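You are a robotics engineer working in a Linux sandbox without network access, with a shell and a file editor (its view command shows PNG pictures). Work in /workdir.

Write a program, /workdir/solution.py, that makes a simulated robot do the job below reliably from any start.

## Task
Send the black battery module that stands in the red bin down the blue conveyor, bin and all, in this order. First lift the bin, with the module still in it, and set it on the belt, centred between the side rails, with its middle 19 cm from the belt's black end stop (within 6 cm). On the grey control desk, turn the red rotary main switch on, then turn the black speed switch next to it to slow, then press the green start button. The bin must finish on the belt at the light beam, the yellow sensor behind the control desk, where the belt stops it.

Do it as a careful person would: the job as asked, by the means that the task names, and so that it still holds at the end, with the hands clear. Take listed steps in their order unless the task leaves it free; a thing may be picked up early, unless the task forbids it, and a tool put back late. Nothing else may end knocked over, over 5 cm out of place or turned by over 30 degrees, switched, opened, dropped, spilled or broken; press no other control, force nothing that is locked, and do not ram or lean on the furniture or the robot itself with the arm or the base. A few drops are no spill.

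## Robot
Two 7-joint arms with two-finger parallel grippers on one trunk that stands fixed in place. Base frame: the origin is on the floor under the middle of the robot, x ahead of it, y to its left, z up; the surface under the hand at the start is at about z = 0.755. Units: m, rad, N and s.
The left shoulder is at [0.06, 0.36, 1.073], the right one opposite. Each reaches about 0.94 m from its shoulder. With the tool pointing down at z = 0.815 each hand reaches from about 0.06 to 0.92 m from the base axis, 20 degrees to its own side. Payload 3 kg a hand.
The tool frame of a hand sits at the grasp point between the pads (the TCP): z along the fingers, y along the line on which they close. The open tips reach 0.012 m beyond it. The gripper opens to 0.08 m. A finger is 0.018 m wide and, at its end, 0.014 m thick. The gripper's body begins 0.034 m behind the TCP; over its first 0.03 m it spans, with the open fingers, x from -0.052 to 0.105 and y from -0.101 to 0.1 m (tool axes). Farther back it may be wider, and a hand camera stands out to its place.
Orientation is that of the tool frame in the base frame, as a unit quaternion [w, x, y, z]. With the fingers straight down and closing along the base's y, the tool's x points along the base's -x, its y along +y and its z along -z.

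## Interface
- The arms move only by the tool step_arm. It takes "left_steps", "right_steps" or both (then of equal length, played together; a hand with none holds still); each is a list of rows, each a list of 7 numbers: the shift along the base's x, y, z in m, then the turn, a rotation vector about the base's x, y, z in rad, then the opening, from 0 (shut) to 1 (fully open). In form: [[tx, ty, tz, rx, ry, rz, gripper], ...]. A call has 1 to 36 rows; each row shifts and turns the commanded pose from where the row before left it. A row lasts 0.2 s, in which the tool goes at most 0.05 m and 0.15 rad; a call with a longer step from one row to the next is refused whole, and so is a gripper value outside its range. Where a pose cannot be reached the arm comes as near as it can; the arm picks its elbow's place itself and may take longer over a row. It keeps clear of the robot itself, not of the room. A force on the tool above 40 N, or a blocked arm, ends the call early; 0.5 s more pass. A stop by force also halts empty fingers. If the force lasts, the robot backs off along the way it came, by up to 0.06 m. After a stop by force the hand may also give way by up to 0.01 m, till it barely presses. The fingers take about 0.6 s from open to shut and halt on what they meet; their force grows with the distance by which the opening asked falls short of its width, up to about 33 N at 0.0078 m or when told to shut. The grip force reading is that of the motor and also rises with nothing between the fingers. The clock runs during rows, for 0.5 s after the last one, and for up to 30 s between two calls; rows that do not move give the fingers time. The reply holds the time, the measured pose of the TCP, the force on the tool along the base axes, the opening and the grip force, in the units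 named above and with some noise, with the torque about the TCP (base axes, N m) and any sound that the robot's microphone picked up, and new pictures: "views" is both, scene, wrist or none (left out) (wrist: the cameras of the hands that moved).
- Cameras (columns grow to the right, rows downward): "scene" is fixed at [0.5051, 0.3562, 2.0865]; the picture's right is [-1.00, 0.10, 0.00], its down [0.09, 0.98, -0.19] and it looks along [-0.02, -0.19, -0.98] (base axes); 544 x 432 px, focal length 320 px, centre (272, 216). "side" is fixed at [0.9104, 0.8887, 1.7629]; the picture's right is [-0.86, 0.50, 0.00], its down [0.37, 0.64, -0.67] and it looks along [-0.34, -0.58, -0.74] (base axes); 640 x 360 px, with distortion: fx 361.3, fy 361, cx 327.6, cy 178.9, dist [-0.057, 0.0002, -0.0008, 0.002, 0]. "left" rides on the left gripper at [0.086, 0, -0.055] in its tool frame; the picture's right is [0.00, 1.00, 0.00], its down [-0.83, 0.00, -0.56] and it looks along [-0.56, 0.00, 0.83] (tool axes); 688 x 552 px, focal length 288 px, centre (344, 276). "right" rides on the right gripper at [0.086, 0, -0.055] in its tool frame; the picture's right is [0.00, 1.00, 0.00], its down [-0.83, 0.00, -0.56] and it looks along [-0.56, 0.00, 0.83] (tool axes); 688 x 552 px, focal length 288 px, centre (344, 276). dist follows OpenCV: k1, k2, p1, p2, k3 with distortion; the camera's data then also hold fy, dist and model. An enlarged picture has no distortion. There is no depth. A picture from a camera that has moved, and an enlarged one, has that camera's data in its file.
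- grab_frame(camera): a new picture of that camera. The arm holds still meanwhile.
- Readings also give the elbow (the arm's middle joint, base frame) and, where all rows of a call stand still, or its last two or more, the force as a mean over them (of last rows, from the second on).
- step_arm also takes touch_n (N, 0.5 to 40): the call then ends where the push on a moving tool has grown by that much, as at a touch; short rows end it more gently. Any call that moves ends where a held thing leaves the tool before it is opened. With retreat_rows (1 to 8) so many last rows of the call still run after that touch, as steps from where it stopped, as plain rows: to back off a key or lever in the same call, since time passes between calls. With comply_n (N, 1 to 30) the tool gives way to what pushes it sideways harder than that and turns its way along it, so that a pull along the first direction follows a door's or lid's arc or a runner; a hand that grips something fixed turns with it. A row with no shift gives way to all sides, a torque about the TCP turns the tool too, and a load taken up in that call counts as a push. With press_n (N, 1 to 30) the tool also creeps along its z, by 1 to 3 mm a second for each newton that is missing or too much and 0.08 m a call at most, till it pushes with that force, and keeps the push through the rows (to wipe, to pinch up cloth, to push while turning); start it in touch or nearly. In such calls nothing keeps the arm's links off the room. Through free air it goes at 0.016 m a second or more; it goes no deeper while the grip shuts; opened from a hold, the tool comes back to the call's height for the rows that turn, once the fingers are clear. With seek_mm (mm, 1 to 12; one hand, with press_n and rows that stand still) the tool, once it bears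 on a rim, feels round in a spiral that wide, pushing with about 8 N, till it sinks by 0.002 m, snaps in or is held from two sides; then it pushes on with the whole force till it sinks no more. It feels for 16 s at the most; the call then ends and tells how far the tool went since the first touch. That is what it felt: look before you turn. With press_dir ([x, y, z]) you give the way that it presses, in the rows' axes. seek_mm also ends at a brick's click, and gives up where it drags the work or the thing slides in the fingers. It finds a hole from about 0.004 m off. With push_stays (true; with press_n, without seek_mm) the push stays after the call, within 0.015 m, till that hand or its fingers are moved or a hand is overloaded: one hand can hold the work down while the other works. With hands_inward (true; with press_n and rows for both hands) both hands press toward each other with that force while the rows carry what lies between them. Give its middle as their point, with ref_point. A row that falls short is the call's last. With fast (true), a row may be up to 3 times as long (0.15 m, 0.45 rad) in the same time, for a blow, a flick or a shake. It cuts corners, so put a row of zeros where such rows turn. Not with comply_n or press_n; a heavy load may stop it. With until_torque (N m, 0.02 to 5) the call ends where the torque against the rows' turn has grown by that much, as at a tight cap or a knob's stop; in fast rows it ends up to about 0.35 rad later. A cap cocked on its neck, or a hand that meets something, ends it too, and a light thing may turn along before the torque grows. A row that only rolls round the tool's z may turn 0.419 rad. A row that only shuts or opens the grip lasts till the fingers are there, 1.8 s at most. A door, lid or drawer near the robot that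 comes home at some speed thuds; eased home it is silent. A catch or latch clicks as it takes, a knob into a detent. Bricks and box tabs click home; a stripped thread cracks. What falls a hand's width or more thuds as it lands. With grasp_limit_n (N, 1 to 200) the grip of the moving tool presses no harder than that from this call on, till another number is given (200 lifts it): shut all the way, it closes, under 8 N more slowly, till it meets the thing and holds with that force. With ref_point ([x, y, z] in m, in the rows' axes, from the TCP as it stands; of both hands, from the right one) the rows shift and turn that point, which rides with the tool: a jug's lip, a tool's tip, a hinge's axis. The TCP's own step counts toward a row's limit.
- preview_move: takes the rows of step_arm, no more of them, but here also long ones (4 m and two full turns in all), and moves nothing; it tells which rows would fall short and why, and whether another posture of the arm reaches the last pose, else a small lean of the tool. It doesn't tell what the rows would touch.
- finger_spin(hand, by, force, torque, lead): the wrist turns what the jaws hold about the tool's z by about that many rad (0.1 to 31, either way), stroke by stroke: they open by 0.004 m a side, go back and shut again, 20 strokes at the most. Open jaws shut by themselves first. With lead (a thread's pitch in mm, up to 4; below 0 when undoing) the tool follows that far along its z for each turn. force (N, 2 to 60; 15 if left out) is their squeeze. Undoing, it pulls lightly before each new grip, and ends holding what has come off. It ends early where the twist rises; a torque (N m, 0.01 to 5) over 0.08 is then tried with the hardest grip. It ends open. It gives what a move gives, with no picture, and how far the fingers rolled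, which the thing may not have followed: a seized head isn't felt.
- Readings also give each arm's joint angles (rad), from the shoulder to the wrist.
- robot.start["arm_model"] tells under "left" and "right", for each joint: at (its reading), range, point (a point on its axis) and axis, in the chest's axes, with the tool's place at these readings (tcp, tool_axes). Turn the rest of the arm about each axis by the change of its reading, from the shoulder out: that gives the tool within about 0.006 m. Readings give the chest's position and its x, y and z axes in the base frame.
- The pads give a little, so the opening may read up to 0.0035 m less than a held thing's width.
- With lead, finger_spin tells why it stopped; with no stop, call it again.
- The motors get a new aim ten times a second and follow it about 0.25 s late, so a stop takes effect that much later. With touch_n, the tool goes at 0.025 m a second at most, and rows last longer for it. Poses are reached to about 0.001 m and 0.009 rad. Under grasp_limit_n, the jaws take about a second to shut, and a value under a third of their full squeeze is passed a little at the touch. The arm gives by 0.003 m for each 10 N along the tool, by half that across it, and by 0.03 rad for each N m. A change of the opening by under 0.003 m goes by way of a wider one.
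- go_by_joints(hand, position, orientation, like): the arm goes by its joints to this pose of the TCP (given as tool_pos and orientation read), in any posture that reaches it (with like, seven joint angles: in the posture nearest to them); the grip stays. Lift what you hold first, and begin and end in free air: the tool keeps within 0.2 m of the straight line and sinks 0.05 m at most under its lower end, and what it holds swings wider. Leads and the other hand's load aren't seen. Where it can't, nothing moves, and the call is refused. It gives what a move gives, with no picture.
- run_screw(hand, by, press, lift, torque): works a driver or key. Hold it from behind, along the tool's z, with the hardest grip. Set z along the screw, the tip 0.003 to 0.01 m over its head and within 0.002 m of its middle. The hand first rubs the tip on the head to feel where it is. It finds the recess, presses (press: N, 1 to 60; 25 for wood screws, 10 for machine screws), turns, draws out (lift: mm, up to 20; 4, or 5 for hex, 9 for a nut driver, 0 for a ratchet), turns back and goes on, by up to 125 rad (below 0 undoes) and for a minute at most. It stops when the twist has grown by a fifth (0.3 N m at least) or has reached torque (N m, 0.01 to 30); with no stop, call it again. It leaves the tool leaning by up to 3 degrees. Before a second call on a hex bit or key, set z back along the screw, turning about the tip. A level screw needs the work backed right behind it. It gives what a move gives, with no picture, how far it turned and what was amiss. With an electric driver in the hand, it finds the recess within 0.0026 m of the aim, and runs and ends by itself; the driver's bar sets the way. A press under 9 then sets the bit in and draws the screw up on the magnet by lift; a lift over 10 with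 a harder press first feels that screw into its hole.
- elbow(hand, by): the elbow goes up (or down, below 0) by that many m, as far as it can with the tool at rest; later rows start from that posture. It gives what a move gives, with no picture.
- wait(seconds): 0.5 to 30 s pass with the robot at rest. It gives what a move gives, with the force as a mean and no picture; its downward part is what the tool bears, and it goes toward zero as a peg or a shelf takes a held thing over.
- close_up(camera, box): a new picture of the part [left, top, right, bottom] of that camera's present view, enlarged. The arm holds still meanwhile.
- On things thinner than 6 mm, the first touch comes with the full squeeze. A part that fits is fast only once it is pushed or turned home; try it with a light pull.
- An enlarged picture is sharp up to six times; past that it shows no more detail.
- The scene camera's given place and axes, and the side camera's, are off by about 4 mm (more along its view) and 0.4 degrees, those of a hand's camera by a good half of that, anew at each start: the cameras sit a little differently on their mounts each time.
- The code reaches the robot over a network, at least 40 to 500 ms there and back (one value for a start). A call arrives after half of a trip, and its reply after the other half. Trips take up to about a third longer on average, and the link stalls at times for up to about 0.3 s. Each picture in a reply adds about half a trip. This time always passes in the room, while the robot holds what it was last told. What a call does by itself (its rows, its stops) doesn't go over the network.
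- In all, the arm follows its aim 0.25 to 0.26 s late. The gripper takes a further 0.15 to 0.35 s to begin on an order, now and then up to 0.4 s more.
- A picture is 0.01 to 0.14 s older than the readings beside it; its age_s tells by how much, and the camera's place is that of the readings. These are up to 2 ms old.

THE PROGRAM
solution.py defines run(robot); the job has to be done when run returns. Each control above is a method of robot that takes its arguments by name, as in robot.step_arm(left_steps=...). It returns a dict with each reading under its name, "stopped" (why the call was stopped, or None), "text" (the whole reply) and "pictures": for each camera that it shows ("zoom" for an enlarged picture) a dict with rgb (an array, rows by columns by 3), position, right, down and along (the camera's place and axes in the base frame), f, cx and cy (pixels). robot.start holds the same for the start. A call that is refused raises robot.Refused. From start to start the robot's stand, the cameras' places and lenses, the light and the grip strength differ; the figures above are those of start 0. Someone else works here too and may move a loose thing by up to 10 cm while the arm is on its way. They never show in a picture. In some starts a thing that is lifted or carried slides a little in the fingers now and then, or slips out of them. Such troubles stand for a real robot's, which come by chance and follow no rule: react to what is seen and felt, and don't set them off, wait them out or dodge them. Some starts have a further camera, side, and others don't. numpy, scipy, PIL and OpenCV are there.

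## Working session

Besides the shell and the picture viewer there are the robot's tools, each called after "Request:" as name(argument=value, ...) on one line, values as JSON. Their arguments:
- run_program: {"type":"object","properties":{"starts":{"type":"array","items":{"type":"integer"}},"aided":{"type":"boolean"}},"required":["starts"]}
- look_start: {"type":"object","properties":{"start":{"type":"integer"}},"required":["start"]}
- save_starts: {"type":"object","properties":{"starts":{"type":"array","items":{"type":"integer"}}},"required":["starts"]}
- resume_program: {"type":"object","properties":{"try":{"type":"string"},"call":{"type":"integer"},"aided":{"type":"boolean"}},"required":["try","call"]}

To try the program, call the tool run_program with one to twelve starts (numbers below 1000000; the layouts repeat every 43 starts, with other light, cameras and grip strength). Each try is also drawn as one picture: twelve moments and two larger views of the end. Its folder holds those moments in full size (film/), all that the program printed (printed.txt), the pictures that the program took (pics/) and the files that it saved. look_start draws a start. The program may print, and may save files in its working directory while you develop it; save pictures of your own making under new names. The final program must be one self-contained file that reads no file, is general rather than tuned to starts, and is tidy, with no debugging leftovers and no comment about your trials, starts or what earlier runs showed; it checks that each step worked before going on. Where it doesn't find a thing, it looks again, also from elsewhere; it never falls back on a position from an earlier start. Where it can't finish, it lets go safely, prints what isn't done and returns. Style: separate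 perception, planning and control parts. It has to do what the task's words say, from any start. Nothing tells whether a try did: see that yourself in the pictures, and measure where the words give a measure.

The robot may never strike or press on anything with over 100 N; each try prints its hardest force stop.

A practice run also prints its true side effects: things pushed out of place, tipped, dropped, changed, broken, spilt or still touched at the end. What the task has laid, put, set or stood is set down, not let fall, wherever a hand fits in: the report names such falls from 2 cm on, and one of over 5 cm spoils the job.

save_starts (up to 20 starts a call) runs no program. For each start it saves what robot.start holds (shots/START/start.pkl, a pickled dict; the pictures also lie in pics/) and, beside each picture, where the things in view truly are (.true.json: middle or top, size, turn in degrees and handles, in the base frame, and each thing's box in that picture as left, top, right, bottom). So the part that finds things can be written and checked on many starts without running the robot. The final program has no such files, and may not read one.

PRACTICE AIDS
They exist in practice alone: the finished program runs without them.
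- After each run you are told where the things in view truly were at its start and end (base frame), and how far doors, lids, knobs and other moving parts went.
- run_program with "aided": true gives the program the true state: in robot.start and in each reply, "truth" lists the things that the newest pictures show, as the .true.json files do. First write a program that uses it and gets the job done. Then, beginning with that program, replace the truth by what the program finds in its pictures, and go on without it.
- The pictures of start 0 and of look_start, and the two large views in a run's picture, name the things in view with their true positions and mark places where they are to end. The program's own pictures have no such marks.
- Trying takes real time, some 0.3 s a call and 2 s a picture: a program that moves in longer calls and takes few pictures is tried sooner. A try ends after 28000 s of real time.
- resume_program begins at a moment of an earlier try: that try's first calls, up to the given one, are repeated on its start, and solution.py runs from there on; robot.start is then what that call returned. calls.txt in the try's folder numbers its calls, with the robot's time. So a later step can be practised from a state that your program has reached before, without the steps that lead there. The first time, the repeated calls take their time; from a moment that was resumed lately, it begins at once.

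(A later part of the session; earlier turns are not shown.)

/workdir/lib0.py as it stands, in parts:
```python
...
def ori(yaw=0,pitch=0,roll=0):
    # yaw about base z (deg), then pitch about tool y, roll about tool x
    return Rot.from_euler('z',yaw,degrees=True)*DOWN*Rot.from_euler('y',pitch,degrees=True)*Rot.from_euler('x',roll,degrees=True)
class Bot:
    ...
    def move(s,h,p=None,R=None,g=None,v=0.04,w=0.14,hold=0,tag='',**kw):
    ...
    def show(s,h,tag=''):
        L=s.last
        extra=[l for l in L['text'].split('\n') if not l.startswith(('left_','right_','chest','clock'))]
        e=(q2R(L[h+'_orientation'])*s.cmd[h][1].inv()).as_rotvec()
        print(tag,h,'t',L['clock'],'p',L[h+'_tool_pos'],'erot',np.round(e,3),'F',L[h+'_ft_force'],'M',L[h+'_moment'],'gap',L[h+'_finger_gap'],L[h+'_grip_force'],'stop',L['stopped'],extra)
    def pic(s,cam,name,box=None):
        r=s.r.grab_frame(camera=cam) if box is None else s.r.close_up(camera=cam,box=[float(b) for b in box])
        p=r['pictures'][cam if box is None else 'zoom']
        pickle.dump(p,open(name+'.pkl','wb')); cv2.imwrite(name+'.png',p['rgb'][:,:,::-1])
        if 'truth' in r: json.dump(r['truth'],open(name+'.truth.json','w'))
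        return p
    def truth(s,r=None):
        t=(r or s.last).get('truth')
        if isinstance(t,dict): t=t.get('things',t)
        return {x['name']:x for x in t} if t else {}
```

Request:
run_program(starts=[0], aided=true)

```text
start 0: the program ran to its end; ended at 25 s after 22 calls; force stops 0; side effects: none; picture: runs/004_start0/film.png
truly, at the start (base frame, m): reject bin middle [0.58, 0.6, 0.831], turned 0.0 degrees; conveyor loading spot top [0.835, 0.18, 0.76], turned -90.0 degrees; bench main switch middle [0.505, -0.54, 0.769], turned to -45.0 degrees (shut -45.0, open 45.0); belt speed switch middle [0.505, -0.47, 0.769], turned to 45.0 degrees (shut -45.0, open 45.0); belt start button middle [0.505, -0.26, 0.765], slid to -0.0 (shut 0.0, open 0.004); conveyor light beam top [0.835, -0.42, 0.76], turned -90.0 degrees; battery module middle [0.58, 0.67, 0.855], turned -90.0 degrees; bench emergency stop middle [0.6, -0.52, 0.789], slid to 0.0 (shut 0.0, open 0.008); belt direction switch middle [0.505, -0.395, 0.769], turned to 45.0 degrees (shut -45.0, open 45.0); belt stop button middle [0.505, -0.32, 0.765], slid to -0.0 (shut 0.0, open 0.004); small wooden pallet middle [0.65, 0.65, 0.738], turned -90.0 degrees; rag middle [0.62, 0.26, 0.708], its own corners [[0.557, 0.324, 0.706], [0.556, 0.318, 0.708], [0.56, 0.318, 0.709], [0.563, 0.322, 0.711]], 27% lying open
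truly, at the end (base frame, m): reject bin middle [0.58, 0.6, 0.831], turned 0.0 degrees; conveyor loading spot top [0.835, 0.18, 0.76], turned -90.0 degrees; bench main switch middle [0.505, -0.54, 0.769], turned to -45.0 degrees (shut -45.0, open 45.0); belt speed switch middle [0.505, -0.47, 0.769], turned to 45.0 degrees (shut -45.0, open 45.0); belt start button middle [0.505, -0.26, 0.765], slid to -0.0 (shut 0.0, open 0.004); conveyor light beam top [0.835, -0.42, 0.76], turned -90.0 degrees; belt direction switch middle [0.505, -0.395, 0.769], turned to 45.0 degrees (shut -45.0, open 45.0); bench emergency stop middle [0.6, -0.52, 0.789], slid to 0.0 (shut 0.0, open 0.008); belt stop button middle [0.505, -0.32, 0.765], slid to -0.0 (shut 0.0, open 0.004); rag middle [0.62, 0.26, 0.708], its own corners [[0.557, 0.324, 0.706], [0.556, 0.318, 0.708], [0.56, 0.318, 0.709], [0.563, 0.322, 0.711]], 27% lying open; test button middle [0.525, -0.1, 0.75], slid to -0.0 (shut 0.0, open 0.004)
truly, parts that move: bench main switch turns from -45 (shut) to 45 (open) degrees: -45 at the start, -45 to -45 on the way, -45 at the end; belt speed switch turns from -45 (shut) to 45 (open) degrees: 45 at the start, 45 to 45 on the way, 45 at the end; belt start button slides from 0 (shut) to 4 (open) mm: -0 at the start, -0 to -0 on the way, -0 at the end; bench emergency stop slides from 0 (shut) to 8 (open) mm: 0 at the start, 0 to 0 on the way, 0 at the end; belt direction switch turns from -45 (shut) to 45 (open) degrees: 45 at the start, 45 to 45 on the way, 45 at the end; belt stop button slides from 0 (shut) to 4 (open) mm: -0 at the start, -0 to -0 on the way, -0 at the end; test button slides from 0 (shut) to 4 (open) mm: -0 at the start, -0 to -0 on the way, -0 at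 the end
0.324, 0.706], [0.556, 0.318, 0.708], [0.56, 0.318, 0.709], [0.563, 0.322, 0.711]], 'lies_open': 0.27}]
 left t 1.6 p [0.5977, 0.5991, 1.1] erot [-0.002  0.002  0.   ] F [1.1, 0.2, -0.3] M [0.02, -0.02, 0.01] gap 0.0799 0.1 stop None ["left joints allow a turn about the tool's z of: [3.142, -2.443]"]
 left t 4.0 p [0.6187, 0.6003, 1.0802] erot [ 0.004  0.001 -0.001] F [-0.3, -0.3, 0.1] M [-0.01, -0.02, 0.02] gap 0.0799 0.1 stop None ["left joints allow a turn about the tool's z of: [3.491, -2.618]"]
 left t 7.8 p [0.5794, 0.4205, 1.0496] erot [ 0.001 -0.001  0.   ] F [0.1, 0.3, 0.4] M [0.03, 0.02, -0.02] gap 0.0799 0.0 stop None ["left joints allow a turn about the tool's z of: [5.061, -0.524]"]
 left t 9.3 p [0.5799, 0.3618, 0.9306] erot [ 0.001 -0.001  0.   ] F [-0.8, -0.3, 0.6] M [0.01, 0.0, -0.01] gap 0.0799 0.1 stop None ["left joints allow a turn about the tool's z of: [5.236, -0.524]"]
 left t 10.8 p [0.5816, 0.4201, 1.0492] erot [-0.    -0.003  0.   ] F [0.2, -1.0, -1.3] M [-0.05, 0.04, -0.01] gap 0.0799 0.1 stop None ["left joints allow a turn about the tool's z of: [5.061, -0.524]"]
 left t 13.7 p [0.4014, 0.5993, 1.0495] erot [ 0.002 -0.006 -0.002] F [0.7, -0.4, -0.1] M [0.0, 0.04, 0.04] gap 0.0799 0.1 stop None ["left joints allow a turn about the tool's z of: [3.84, -2.618]"]
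 left t 15.2 p [0.3811, 0.6014, 0.9005] erot [ 0.001 -0.003 -0.004] F [-0.6, 1.2, -0.1] M [-0.06, -0.02, -0.03] gap 0.0799 0.2 stop None ["left joints allow a turn about the tool's z of: [3.665, -3.316]"]
 left t 16.7 p [0.4016, 0.6025, 1.0501] erot [0.002 0.    0.004] F [-0.3, 0.9, -0.9] M [0.0, -0.01, 0.02] gap 0.0799 0.1 stop None ["left joints allow a turn about the tool's z of: [3.84, -2.618]"]
 left t 20.1 p [0.8005, 0.2507, 1.0483] erot [0.002 0.    0.002] F [-0.8, -0.4, -0.1] M [0.01, 0.03, -0.03] gap 0.0799 0.1 stop None ["left joints allow a turn about the tool's z of: [4.014, -2.094]"]
 right t 21.7 p [0.5187, -0.4698, 0.921] erot [0. 0. 0.] F [0.4, 0.4, 1.2] M [-0.01, -0.04, -0.04] gap 0.08 0.1 stop None ["right joints allow a turn about the tool's z of: [2.269, -3.316]"]
 right t 23.3 p [0.5487, -0.4996, 0.86] erot [ 0.001 -0.001 -0.004] F [0.3, 0.3, 0.2] M [-0.04, 0.0, 0.03] gap 0.08 0.1 stop None ["right joints allow a turn about the tool's z of: [2.967, -4.014]"]
 right t 25.0 p [0.4502, -0.4982, 0.83] erot [0.002 0.    0.   ] F [-0.3, -0.3, -0.1] M [0.0, 0.0, 0.0] gap 0.08 0.0 stop None ["right joints allow a turn about the tool's z of: [3.142, -4.014]"]
```

```bash
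cd /workdir; ls runs/004_start0 runs/004_start0/pics; cat runs/004_start0/calls.txt | cut -c1-150 | head -8; cat > grid.py <<'E'
import sys,cv2,numpy as np
out=sys.argv[1]; n=int(sys.argv[2]); fs=sys.argv[3:]
ims=[cv2.imread(f) for f in fs]
H=max(i.shape[0] for i in ims); W=max(i.shape[1] for i in ims)
o=[]
for f,i in zip(fs,ims):
    c=np.zeros((H,W,3),np.uint8); c[:i.shape[0],:i.shape[1]]=i
    cv2.putText(c,'/'.join(f.split('/')[-3:])[-34:],(5,16),0,0.5,(0,255,255),1); o.append(c)
while len(o)%n: o.append(o[0]*0)
cv2.imwrite(out,np.vstack([np.hstack(o[i:i+n]) for i in range(0,len(o),n)]))
E
cd runs/004_start0; python3 ../../grid.py ../../pics/g1.png 3 v1.png v2.png v3.png v4.png v5.png v6.png;  python3 ../../grid.py ../../pics/g2.png 2 z1.png v7.png v8.png v9.png
```

```text
runs/004_start0:
calls.txt
film
film.png
pics
printed.txt
solution.py
v1.pkl
v1.png
v1.truth.json
v2.pkl
v2.png
v2.truth.json
v3.pkl
v3.png
v3.truth.json
v4.pkl
v4.png
v4.truth.json
v5.pkl
v5.png
v5.truth.json
v6.pkl
v6.png
v6.truth.json
v7.pkl
v7.png
v7.truth.json
v8.pkl
v8.png
v8.truth.json
v9.pkl
v9.png
v9.truth.json
z1.pkl
z1.png
z1.truth.json

runs/004_start0/pics:
000_left.json
000_left.png
000_right.json
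000_right.png
000_scene.json
000_scene.png
000_side.json
000_side.png
002_left.json
002_left.png
004_left.json
004_left.png
007_left.json
007_left.png
009_left.json
009_left.png
014_left.json
014_left.png
018_left.json
018_left.png
019_zoom.json
019_zoom.png
021_right.json
021_right.png
023_right.json
023_right.png
025_right.json
025_right.png
1 1.6 s step_arm
2 1.6 s grab_frame
3 4.0 s step_arm
4 4.1 s grab_frame
5 7.8 s step_arm
6 7.9 s grab_frame
7 9.3 s step_arm
8 9.3 s grab_frame
```

View /workdir/pics/g1.png

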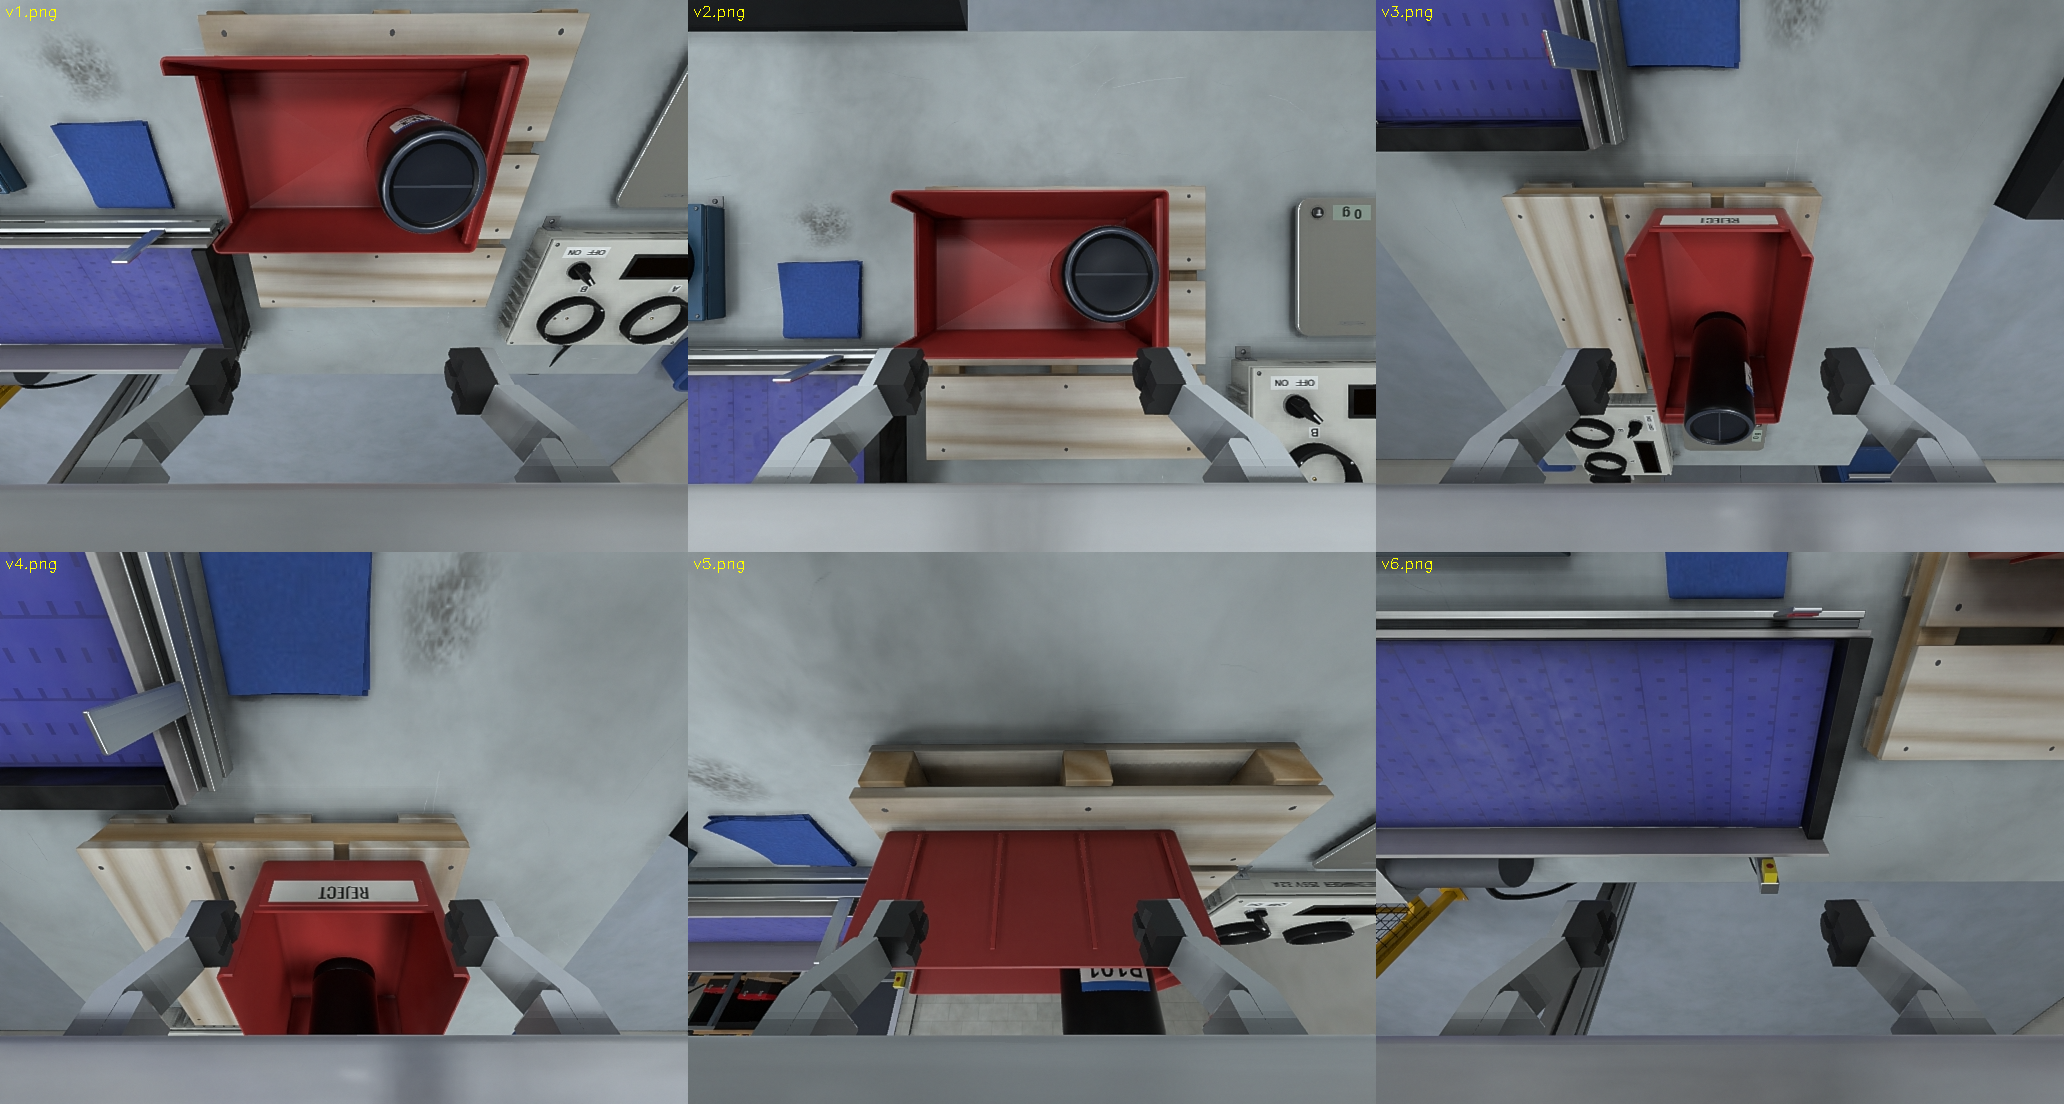

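View /workdir/pics/g2.png

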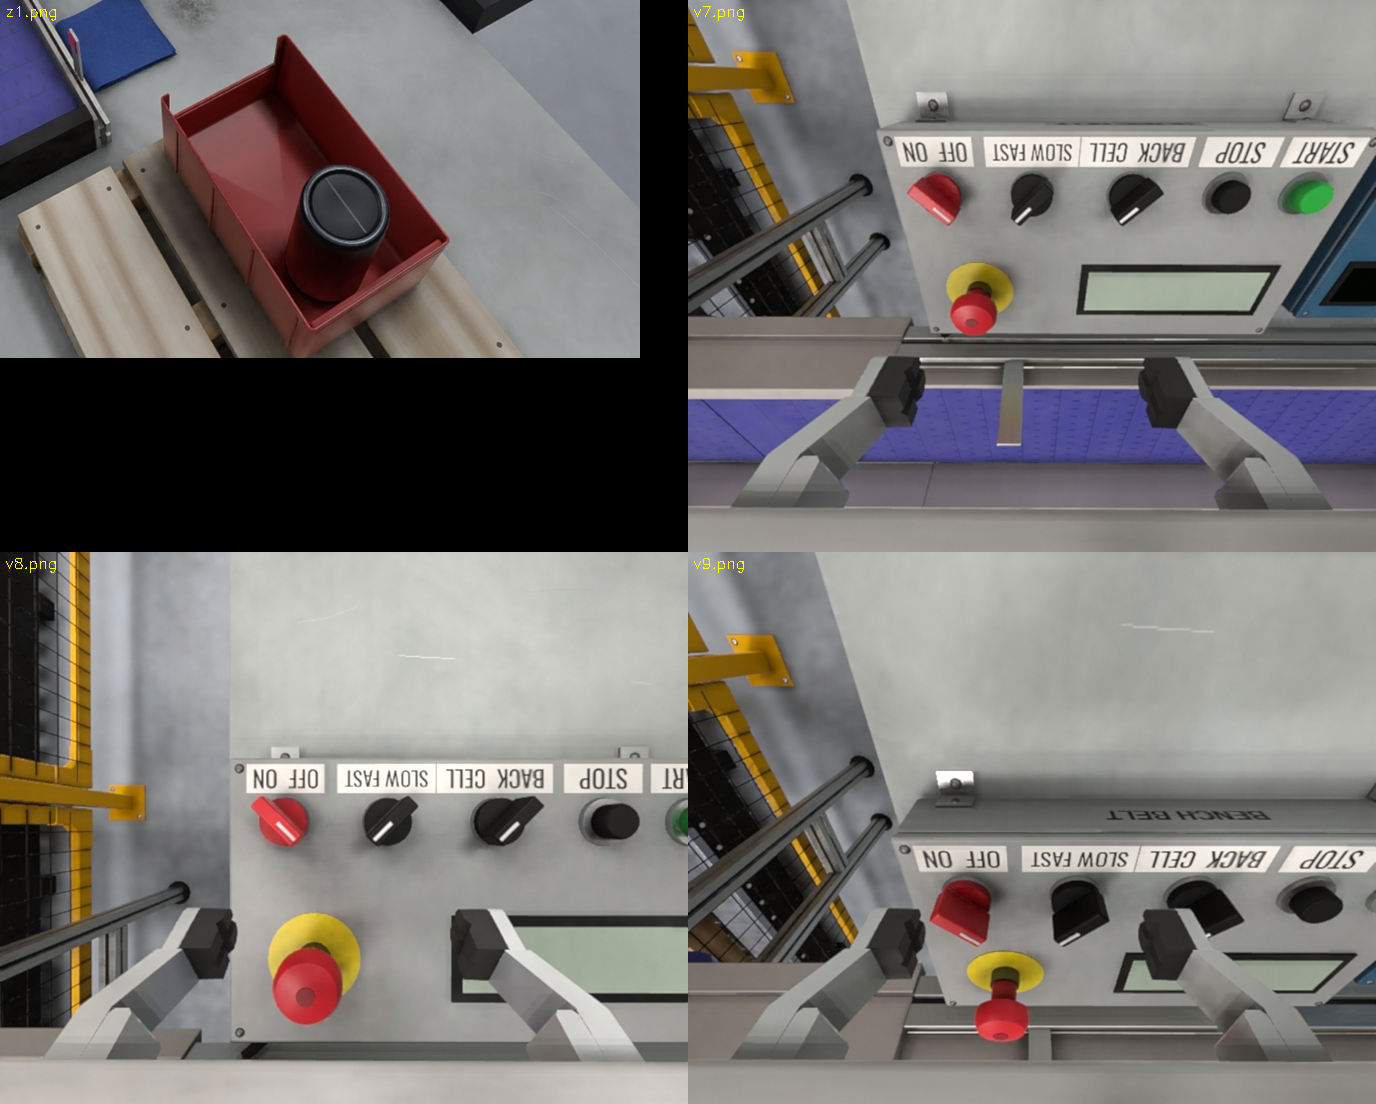

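```bash
cd /workdir; cat >> lib0.py <<'E'
    def tr(s,name=None,cam='side'):
        r=s.r.grab_frame(camera=cam)
        T=s.truth(r)
        for k in ('reject bin','battery module'):
            if k in T: print('   ',k,{a:T[k].get(a) for a in ('centre','yaw','tilt','foot_top_z')})
        if name: cv2.imwrite(name+'.png',r['pictures'][cam]['rgb'][:,:,::-1])
        return T
    def wait(s,h,t=1.0,tag=''):
        s.last=s.r.wait(seconds=t); s.show(h,tag); return s.last
E
cat > e2.py <<'E'
def run(robot):
    b=Bot(robot)
    b.move('left',[0.497,0.57,1.0],ori(90,0),g=0.4,hold=2)
    b.wait('left',2,'tare')
    b.move('left',[0.497,0.57,0.868],v=0.02,touch_n=6)
    b.pic('left','a0')
    b.move('left',g=0,hold=3)
    b.wait('left',1)
    for i in range(8):
        b.move('left',[0.497,0.57,0.868+0.008*(i+1)],v=0.004)
        b.wait('left',1,'w%d'%i)
        b.tr('l%d'%i,'left')
    b.pic('side','z1',[300,200,500,360])
    b.move('left',[0.497,0.57,0.868],v=0.004)
    b.move('left',g=0.4,hold=3)
    b.move('left',[0.497,0.57,1.0])
E
cat lib0.py e2.py > solution.py
```

```text
(no output)
```

Request:
run_program(starts=[0], aided=true)

```text
start 0: the program ran to its end; ended at 46 s after 34 calls; force stops 0; side effects: none; picture: runs/005_start0/film.png
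truly, at the start (base frame, m): reject bin middle [0.58, 0.6, 0.831], turned 0.0 degrees; conveyor loading spot top [0.835, 0.18, 0.76], turned -90.0 degrees; bench main switch middle [0.505, -0.54, 0.769], turned to -45.0 degrees (shut -45.0, open 45.0); belt speed switch middle [0.505, -0.47, 0.769], turned to 45.0 degrees (shut -45.0, open 45.0); belt start button middle [0.505, -0.26, 0.765], slid to -0.0 (shut 0.0, open 0.004); conveyor light beam top [0.835, -0.42, 0.76], turned -90.0 degrees; battery module middle [0.58, 0.67, 0.855], turned -90.0 degrees; bench emergency stop middle [0.6, -0.52, 0.789], slid to 0.0 (shut 0.0, open 0.008); belt direction switch middle [0.505, -0.395, 0.769], turned to 45.0 degrees (shut -45.0, open 45.0); belt stop button middle [0.505, -0.32, 0.765], slid to -0.0 (shut 0.0, open 0.004); small wooden pallet middle [0.65, 0.65, 0.738], turned -90.0 degrees; rag middle [0.62, 0.26, 0.708], its own corners [[0.557, 0.324, 0.706], [0.556, 0.318, 0.708], [0.56, 0.318, 0.709], [0.563, 0.322, 0.711]], 27% lying open
truly, at the end (base frame, m): reject bin middle [0.582, 0.6, 0.831], turned -1.0 degrees; conveyor loading spot top [0.835, 0.18, 0.76], turned -90.0 degrees; bench main switch middle [0.505, -0.54, 0.769], turned to -45.0 degrees (shut -45.0, open 45.0); belt speed switch middle [0.505, -0.47, 0.769], turned to 45.0 degrees (shut -45.0, open 45.0); belt start button middle [0.505, -0.26, 0.765], slid to -0.0 (shut 0.0, open 0.004); conveyor light beam top [0.835, -0.42, 0.76], turned -90.0 degrees; battery module middle [0.619, 0.691, 0.855], turned -70.0 degrees; bench emergency stop middle [0.6, -0.52, 0.789], slid to 0.0 (shut 0.0, open 0.008); belt direction switch middle [0.505, -0.395, 0.769], turned to 45.0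 degrees (shut -45.0, open 45.0); small wooden pallet middle [0.65, 0.65, 0.738], turned -90.0 degrees; belt stop button middle [0.505, -0.32, 0.765], slid to -0.0 (shut 0.0, open 0.004); rag middle [0.62, 0.26, 0.708], its own corners [[0.557, 0.324, 0.706], [0.556, 0.318, 0.708], [0.56, 0.318, 0.709], [0.563, 0.322, 0.711]], 27% lying open
truly, parts that move: bench main switch turns from -45 (shut) to 45 (open) degrees: -45 at the start, -45 to -45 on the way, -45 at the end; belt speed switch turns from -45 (shut) to 45 (open) degrees: 45 at the start, 45 to 45 on the way, 45 at the end; belt start button slides from 0 (shut) to 4 (open) mm: -0 at the start, -0 to -0 on the way, -0 at the end; bench emergency stop slides from 0 (shut) to 8 (open) mm: 0 at the start, 0 to 0 on the way, 0 at the end; belt direction switch turns from -45 (shut) to 45 (open) degrees: 45 at the start, 45 to 45 on the way, 45 at the end; belt stop button slides from 0 (shut) to 4 (open) mm: -0 at the start, -0 to -0 on the way, -0 at the end
top None []
    reject bin {'centre': [0.575, 0.594, 0.858], 'yaw': 0.0, 'tilt': 10, 'foot_top_z': [0.769, 0.946]}
    battery module {'centre': [0.577, 0.667, 0.871], 'yaw': -89.0, 'tilt': 10, 'foot_top_z': [0.782, 0.961]}
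 left t 31.1 p [0.4966, 0.5704, 0.9157] erot [-0.004  0.001  0.   ] F [0.4, -0.1, -8.5] M [-0.47, 0.61, 0.01] gap 0.0045 32.7 stop None ["left joints allow a turn about the tool's z of: [4.712, -0.873]"]
w5 left t 32.6 p [0.4967, 0.5701, 0.9159] erot [-0.004  0.001  0.   ] F [-0.2, -0.3, -8.5] M [-0.47, 0.59, 0.03] gap 0.0045 33.0 stop None []
    reject bin {'centre': [0.574, 0.593, 0.863], 'yaw': 0.0, 'tilt': 13, 'foot_top_z': [0.769, 0.957]}
    battery module {'centre': [0.576, 0.666, 0.874], 'yaw': -89.0, 'tilt': 13, 'foot_top_z': [0.783, 0.965]}
 left t 33.9 p [0.4973, 0.5696, 0.9238] erot [-0.004  0.001  0.   ] F [-0.5, 0.0, -8.7] M [-0.48, 0.62, 0.01] gap 0.0049 33.2 stop None ["left joints allow a turn about the tool's z of: [4.712, -0.873]"]
w6 left t 35.4 p [0.4971, 0.5705, 0.9248] erot [-0.004  0.001  0.   ] F [-0.5, -0.3, -8.7] M [-0.52, 0.62, 0.01] gap 0.0049 32.9 stop None []
    reject bin {'centre': [0.573, 0.591, 0.869], 'yaw': 0.0, 'tilt': 15, 'foot_top_z': [0.769, 0.97]}
    battery module {'centre': [0.575, 0.665, 0.878], 'yaw': -89.0, 'tilt': 15, 'foot_top_z': [0.785, 0.97]}
 left t 36.5 p [0.4969, 0.5706, 0.9325] erot [-0.004  0.001  0.001] F [0.0, 1.3, -8.1] M [-0.5, 0.58, 0.12] gap 0.0052 32.7 stop None ["left joints allow a turn about the tool's z of: [4.712, -0.873]"]
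w7 left t 38.0 p [0.4969, 0.5701, 0.933] erot [ 0.001  0.001 -0.003] F [-0.3, 0.4, -7.5] M [-0.51, 0.64, 0.0] gap 0.0052 33.1 stop None []
    reject bin {'centre': [0.572, 0.59, 0.875], 'yaw': -1.0, 'tilt': 18, 'foot_top_z': [0.769, 0.982]}
    battery module {'centre': [0.608, 0.684, 0.869], 'yaw': -67.0, 'tilt': 18, 'foot_top_z': [0.775, 0.964]}
 left t 42.0 p [0.4979, 0.5708, 0.8692] erot [ 0.017 -0.023 -0.011] F [0.1, -1.1, -1.7] M [0.31, -0.16, -0.24] gap 0.0031 32.7 stop None ["left joints allow a turn about the tool's z of: [5.411, -1.047]"]
 left t 44.2 p [0.4979, 0.5707, 0.8693] erot [ 0.021 -0.021 -0.011] F [-0.7, 0.2, 0.2] M [0.02, -0.01, 0.01] gap 0.0319 0.1 stop None ["left joints allow a turn about the tool's z of: [5.411, -1.047]"]
 left t 45.5 p [0.4969, 0.5706, 0.9985] erot [ 0.001 -0.001  0.003] F [-0.1, 0.1, -1.2] M [0.0, 0.01, -0.03] gap 0.0319 0.1 stop None ["left joints allow a turn about the tool's z of: [4.712, -0.873]"]
```

```bash
cd /workdir; cut -c1-200 runs/005_start0/printed.txt; cd runs/005_start0;  python3 ../../grid.py ../../pics/g1.png 2 a0.png l2.png l7.png z1.png
```

```text
 left t 3.4 p [0.4971, 0.5708, 0.9995] erot [-0.    -0.     0.001] F [0.1, -0.2, 0.1] M [0.0, -0.01, 0.01] gap 0.0317 0.1 stop None ["left joints allow a turn about the tool's z of: [4.712, -0.873]"]
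tare left t 5.9 p [0.4971, 0.5709, 0.9996] erot [0. 0. 0.] F [-0.2, -0.4, -0.2] M [-0.01, 0.02, -0.01] gap 0.0317 0.0 stop None []
 left t 11.8 p [0.4975, 0.5699, 0.8679] erot [0. 0. 0.] F [-0.7, -0.1, 0.9] M [0.02, 0.0, -0.02] gap 0.0317 0.1 stop None ["left joints allow a turn about the tool's z of: [5.411, -1.047]"]
 left t 13.7 p [0.4974, 0.57, 0.8679] erot [-0.    -0.014  0.   ] F [-1.6, -0.8, 0.2] M [0.34, -0.47, 0.03] gap 0.0029 33.2 stop None ["left joints allow a turn about the tool's z of: [5.411, -1.047]"
 left t 15.2 p [0.4974, 0.57, 0.8679] erot [-0.    -0.014  0.   ] F [-0.2, -0.4, 0.4] M [-0.37, -0.49, -0.11] gap 0.0029 33.6 stop None []
 left t 16.4 p [0.4973, 0.5701, 0.8736] erot [-0.003  0.006 -0.003] F [0.9, 0.2, -6.9] M [-0.1, 0.13, -0.09] gap 0.0028 33.3 stop None ["left joints allow a turn about the tool's z of: [4.887, -1.047]
w0 left t 17.9 p [0.4975, 0.5701, 0.8739] erot [-0.006  0.006 -0.003] F [0.3, -0.6, -6.6] M [-0.12, 0.13, -0.08] gap 0.0028 32.7 stop None []
    reject bin {'centre': [0.579, 0.599, 0.834], 'yaw': 0.0, 'tilt': 2, 'foot_top_z': [0.771, 0.897]}
    battery module {'centre': [0.58, 0.67, 0.858], 'yaw': -90.0, 'tilt': 2, 'foot_top_z': [0.776, 0.939]}
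 left t 19.6 p [0.4977, 0.57, 0.8834] erot [-0.003  0.006  0.003] F [0.3, -0.5, -8.3] M [-0.44, 0.58, 0.12] gap 0.0035 32.8 stop None ["left joints allow a turn about the tool's z of: [4.887, -0.873]"
w1 left t 21.2 p [0.4979, 0.5697, 0.8837] erot [-0.004  0.001  0.001] F [0.0, 0.1, -7.1] M [-0.43, 0.55, 0.04] gap 0.0035 32.7 stop None []
    reject bin {'centre': [0.578, 0.598, 0.841], 'yaw': 0.0, 'tilt': 4, 'foot_top_z': [0.77, 0.911]}
    battery module {'centre': [0.58, 0.669, 0.862], 'yaw': -90.0, 'tilt': 4, 'foot_top_z': [0.778, 0.946]}
 left t 22.4 p [0.4969, 0.5702, 0.8909] erot [-0.004  0.001  0.   ] F [-0.3, -0.6, -8.2] M [-0.48, 0.6, 0.03] gap 0.0033 32.5 stop None ["left joints allow a turn about the tool's z of: [4.887, -0.873
w2 left t 24.0 p [0.4969, 0.5703, 0.8909] erot [-0.004  0.001  0.   ] F [-0.1, -1.0, -9.4] M [-0.45, 0.55, 0.03] gap 0.0033 33.4 stop None []
    reject bin {'centre': [0.577, 0.597, 0.846], 'yaw': 0.0, 'tilt': 6, 'foot_top_z': [0.77, 0.922]}
    battery module {'centre': [0.578, 0.669, 0.865], 'yaw': -90.0, 'tilt': 6, 'foot_top_z': [0.779, 0.95]}
 left t 25.4 p [0.4973, 0.5705, 0.8991] erot [-0.003  0.003  0.001] F [0.0, 0.0, -8.5] M [-0.51, 0.63, 0.08] gap 0.0039 32.8 stop None ["left joints allow a turn about the tool's z of: [4.712, -0.873]
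w3 left t 27.0 p [0.4973, 0.5705, 0.8991] erot [-0.004  0.001  0.001] F [0.0, 0.2, -7.9] M [-0.5, 0.58, 0.03] gap 0.0039 33.2 stop None []
    reject bin {'centre': [0.577, 0.596, 0.852], 'yaw': 0.0, 'tilt': 8, 'foot_top_z': [0.77, 0.934]}
    battery module {'centre': [0.578, 0.668, 0.868], 'yaw': -90.0, 'tilt': 8, 'foot_top_z': [0.78, 0.955]}
 left t 28.2 p [0.4972, 0.5701, 0.9078] erot [-0.001  0.001  0.   ] F [1.3, -0.5, -8.4] M [-0.52, 0.63, 0.02] gap 0.004 32.5 stop None ["left joints allow a turn about the tool's z of: [4.712, -0.873]
w4 left t 29.8 p [0.4972, 0.5701, 0.9078] erot [-0.004  0.001  0.   ] F [0.0, -0.5, -8.4] M [-0.47, 0.58, 0.04] gap 0.0043 33.4 stop None []
    reject bin {'centre': [0.575, 0.594, 0.858], 'yaw': 0.0, 'tilt': 10, 'foot_top_z': [0.769, 0.946]}
    battery module {'centre': [0.577, 0.667, 0.871], 'yaw': -89.0, 'tilt': 10, 'foot_top_z': [0.782, 0.961]}
 left t 31.1 p [0.4966, 0.5704, 0.9157] erot [-0.004  0.001  0.   ] F [0.4, -0.1, -8.5] M [-0.47, 0.61, 0.01] gap 0.0045 32.7 stop None ["left joints allow a turn about the tool's z of: [4.712, -0.873
w5 left t 32.6 p [0.4967, 0.5701, 0.9159] erot [-0.004  0.001  0.   ] F [-0.2, -0.3, -8.5] M [-0.47, 0.59, 0.03] gap 0.0045 33.0 stop None []
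    reject bin {'centre': [0.574, 0.593, 0.863], 'yaw': 0.0, 'tilt': 13, 'foot_top_z': [0.769, 0.957]}
    battery module {'centre': [0.576, 0.666, 0.874], 'yaw': -89.0, 'tilt': 13, 'foot_top_z': [0.783, 0.965]}
 left t 33.9 p [0.4973, 0.5696, 0.9238] erot [-0.004  0.001  0.   ] F [-0.5, 0.0, -8.7] M [-0.48, 0.62, 0.01] gap 0.0049 33.2 stop None ["left joints allow a turn about the tool's z of: [4.712, -0.873
w6 left t 35.4 p [0.4971, 0.5705, 0.9248] erot [-0.004  0.001  0.   ] F [-0.5, -0.3, -8.7] M [-0.52, 0.62, 0.01] gap 0.0049 32.9 stop None []
    reject bin {'centre': [0.573, 0.591, 0.869], 'yaw': 0.0, 'tilt': 15, 'foot_top_z': [0.769, 0.97]}
    battery module {'centre': [0.575, 0.665, 0.878], 'yaw': -89.0, 'tilt': 15, 'foot_top_z': [0.785, 0.97]}
 left t 36.5 p [0.4969, 0.5706, 0.9325] erot [-0.004  0.001  0.001] F [0.0, 1.3, -8.1] M [-0.5, 0.58, 0.12] gap 0.0052 32.7 stop None ["left joints allow a turn about the tool's z of: [4.712, -0.873]"
w7 left t 38.0 p [0.4969, 0.5701, 0.933] erot [ 0.001  0.001 -0.003] F [-0.3, 0.4, -7.5] M [-0.51, 0.64, 0.0] gap 0.0052 33.1 stop None []
    reject bin {'centre': [0.572, 0.59, 0.875], 'yaw': -1.0, 'tilt': 18, 'foot_top_z': [0.769, 0.982]}
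    battery module {'centre': [0.608, 0.684, 0.869], 'yaw': -67.0, 'tilt': 18, 'foot_top_z': [0.775, 0.964]}
 left t 42.0 p [0.4979, 0.5708, 0.8692] erot [ 0.017 -0.023 -0.011] F [0.1, -1.1, -1.7] M [0.31, -0.16, -0.24] gap 0.0031 32.7 stop None ["left joints allow a turn about the tool's z of: [5.411, -1.04
 left t 44.2 p [0.4979, 0.5707, 0.8693] erot [ 0.021 -0.021 -0.011] F [-0.7, 0.2, 0.2] M [0.02, -0.01, 0.01] gap 0.0319 0.1 stop None ["left joints allow a turn about the tool's z of: [5.411, -1.047]"
 left t 45.5 p [0.4969, 0.5706, 0.9985] erot [ 0.001 -0.001  0.003] F [-0.1, 0.1, -1.2] M [0.0, 0.01, -0.03] gap 0.0319 0.1 stop None ["left joints allow a turn about the tool's z of: [4.712, -0.873]"
```

View /workdir/pics/g1.png

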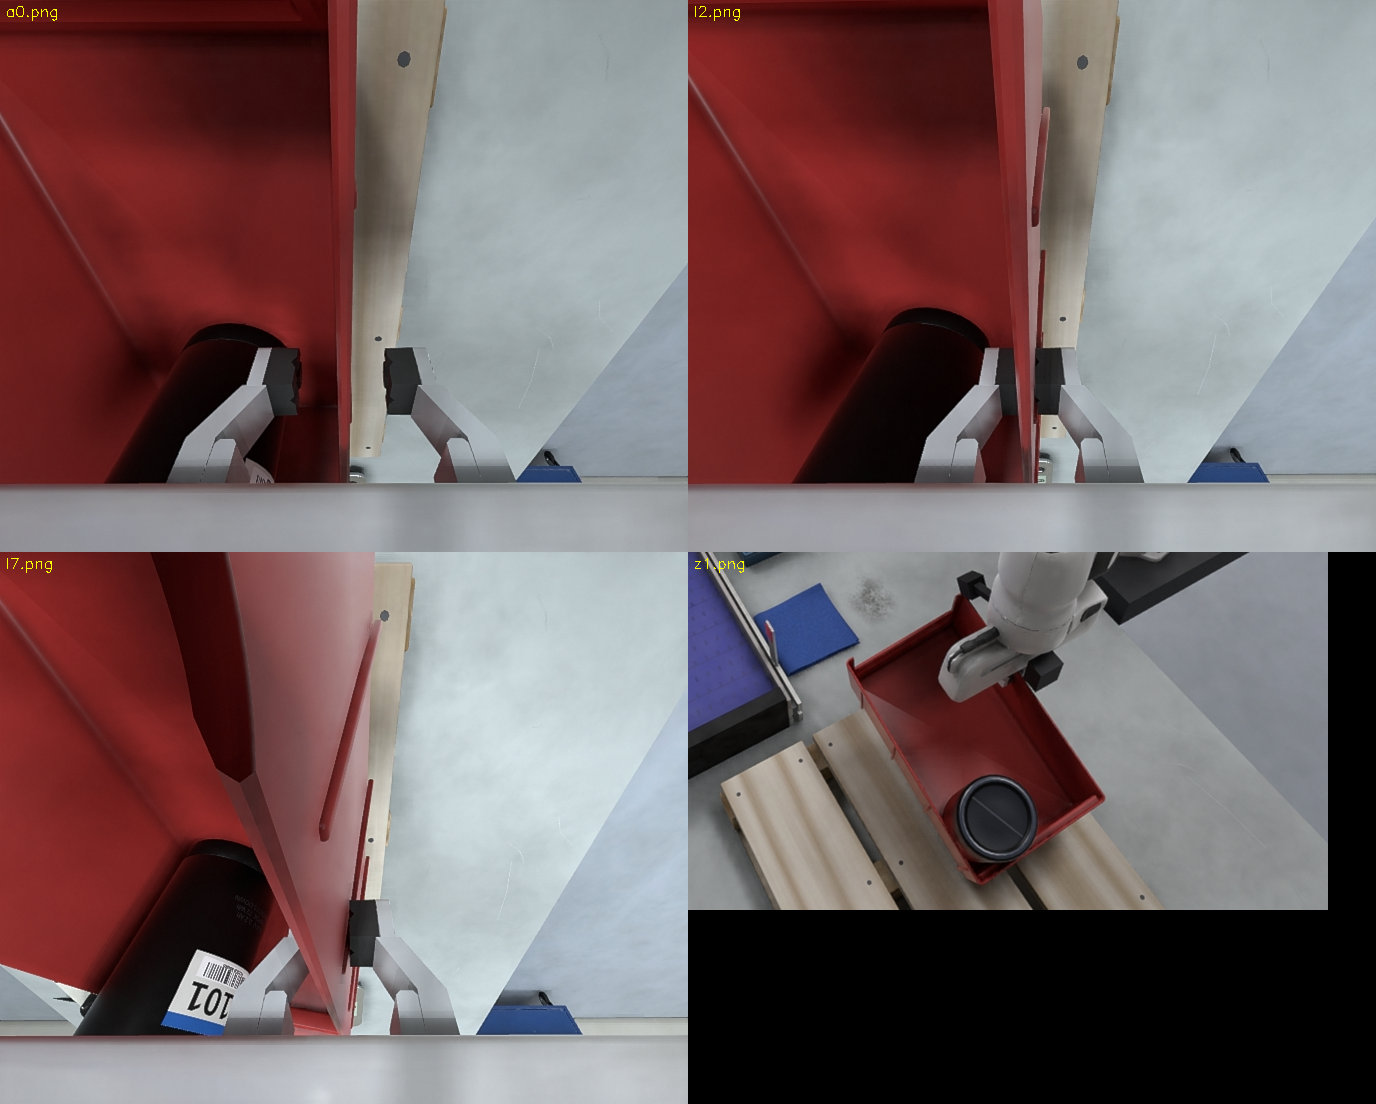

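```bash
cd /workdir; cat > e3.py <<'E'
def look_R(cam_dir, up=(0,0,1)):
    a=np.array(cam_dir,float); a/=np.linalg.norm(a)
    d=-np.array(up,float); d-=a*(a@d); d/=np.linalg.norm(d)
    r=np.cross(d,a)
    C=np.array([[0,1,0],[-0.827,0,-0.562],[-0.562,0,0.827]]).T
    return Rot.from_matrix(np.array([r,d,a]).T@np.linalg.inv(C))
def run(robot):
    b=Bot(robot)
    b.move('left',[0.5,0.12,1.08],ori(0,0),g=0.04)
    b.move('right',[0.5,-0.22,1.0],ori(90,-40))
    b.pic('right','h0')
    b.pic('right','h0z',[244,230,444,390])
    b.move('left',[0.5,0.12,1.08],ori(90,0),g=0.04)
    b.pic('right','h1')
    b.pic('right','h1z',[244,230,444,390])
    b.move('left',[0.5,0.12,1.08],ori(-90,0),g=0.04)
    b.pic('right','h2')
    b.pic('right','h2z',[244,230,444,390])
E
cat lib0.py e3.py > solution.py
```

```text
(no output)
```

Request:
run_program(starts=[0], aided=true)

```text
start 0: the program ran to its end; ended at 15 s after 10 calls; force stops 0; side effects: none; picture: runs/006_start0/film.png
truly, at the start (base frame, m): reject bin middle [0.58, 0.6, 0.831], turned 0.0 degrees; conveyor loading spot top [0.835, 0.18, 0.76], turned -90.0 degrees; bench main switch middle [0.505, -0.54, 0.769], turned to -45.0 degrees (shut -45.0, open 45.0); belt speed switch middle [0.505, -0.47, 0.769], turned to 45.0 degrees (shut -45.0, open 45.0); belt start button middle [0.505, -0.26, 0.765], slid to -0.0 (shut 0.0, open 0.004); conveyor light beam top [0.835, -0.42, 0.76], turned -90.0 degrees; battery module middle [0.58, 0.67, 0.855], turned -90.0 degrees; bench emergency stop middle [0.6, -0.52, 0.789], slid to 0.0 (shut 0.0, open 0.008); belt direction switch middle [0.505, -0.395, 0.769], turned to 45.0 degrees (shut -45.0, open 45.0); belt stop button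 middle [0.505, -0.32, 0.765], slid to -0.0 (shut 0.0, open 0.004); small wooden pallet middle [0.65, 0.65, 0.738], turned -90.0 degrees; rag middle [0.62, 0.26, 0.708], its own corners [[0.557, 0.324, 0.706], [0.556, 0.318, 0.708], [0.56, 0.318, 0.709], [0.563, 0.322, 0.711]], 27% lying open
truly, at the end (base frame, m): reject bin middle [0.58, 0.6, 0.831], turned 0.0 degrees; conveyor loading spot top [0.835, 0.18, 0.76], turned -90.0 degrees; bench main switch middle [0.505, -0.54, 0.769], turned to -45.0 degrees (shut -45.0, open 45.0); belt speed switch middle [0.505, -0.47, 0.769], turned to 45.0 degrees (shut -45.0, open 45.0); belt start button middle [0.505, -0.26, 0.765], slid to -0.0 (shut 0.0, open 0.004); conveyor light beam top [0.835, -0.42, 0.76], turned -90.0 degrees; belt stop button middle [0.505, -0.32, 0.765], slid to -0.0 (shut 0.0, open 0.004); test button middle [0.525, -0.1, 0.75], slid to -0.0 (shut 0.0, open 0.004); belt direction switch middle [0.505, -0.395, 0.769], turned to 45.0 degrees (shut -45.0, open 45.0); bench emergency stop middle [0.6, -0.52, 0.789], slid to 0.0 (shut 0.0, open 0.008); rag middle [0.62, 0.26, 0.708], its own corners [[0.557, 0.324, 0.706], [0.556, 0.318, 0.708], [0.56, 0.318, 0.709], [0.563, 0.322, 0.711]], 27% lying open
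truly, parts that move: bench main switch turns from -45 (shut) to 45 (open) degrees: -45 at the start, -45 to -45 on the way, -45 at the end; belt speed switch turns from -45 (shut) to 45 (open) degrees: 45 at the start, 45 to 45 on the way, 45 at the end; belt start button slides from 0 (shut) to 4 (open) mm: -0 at the start, -0 to -0 on the way, -0 at the end; bench emergency stop slides from 0 (shut) to 8 (open) mm: 0 at the start, 0 to 0 on the way, 0 at the end; belt direction switch turns from -45 (shut) to 45 (open) degrees: 45 at the start, 45 to 45 on the way, 45 at the end; belt stop button slides from 0 (shut) to 4 (open) mm: -0 at the start, -0 to -0 on the way, -0 at the end; test button slides from 0 (shut) to 4 (open) mm: -0 at the start, -0 to -0 on the way, -0 at the end
 left t 2.6 p [0.4983, 0.122, 1.0798] erot [0.004 0.    0.006] F [0.2, 0.0, 0.0] M [-0.04, 0.01, 0.0] gap 0.0039 0.0 stop None ["left joints allow a turn about the tool's z of: [4.014, -1.571]"]
 right t 5.8 p [0.5008, -0.2195, 1.0014] erot [ 0.004 -0.002  0.005] F [-0.3, 0.0, -0.3] M [-0.03, -0.04, -0.04] gap 0.08 0.1 stop None ["right joints allow a turn about the tool's z of: [4.014, -1.571]"]
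 left t 8.9 p [0.4994, 0.12, 1.0804] erot [-0.003  0.     0.006] F [0.3, 0.4, 0.7] M [0.02, -0.02, -0.01] gap 0.0039 0.0 stop None ["left joints allow a turn about the tool's z of: [5.585, 0.0]"]
 left t 14.3 p [0.4997, 0.1193, 1.0814] erot [ 0.003  0.    -0.006] F [0.5, 0.2, -0.5] M [0.0, 0.0, -0.01] gap 0.0039 0.0 stop None ["left joints allow a turn about the tool's z of: [2.443, -3.142]"]
```

```bash
cd /workdir; cd runs/006_start0;  python3 ../../grid.py ../../pics/g1.png 3 h0.png h1.png h2.png h0z.png h1z.png h2z.png
```

```text
(no output)
```

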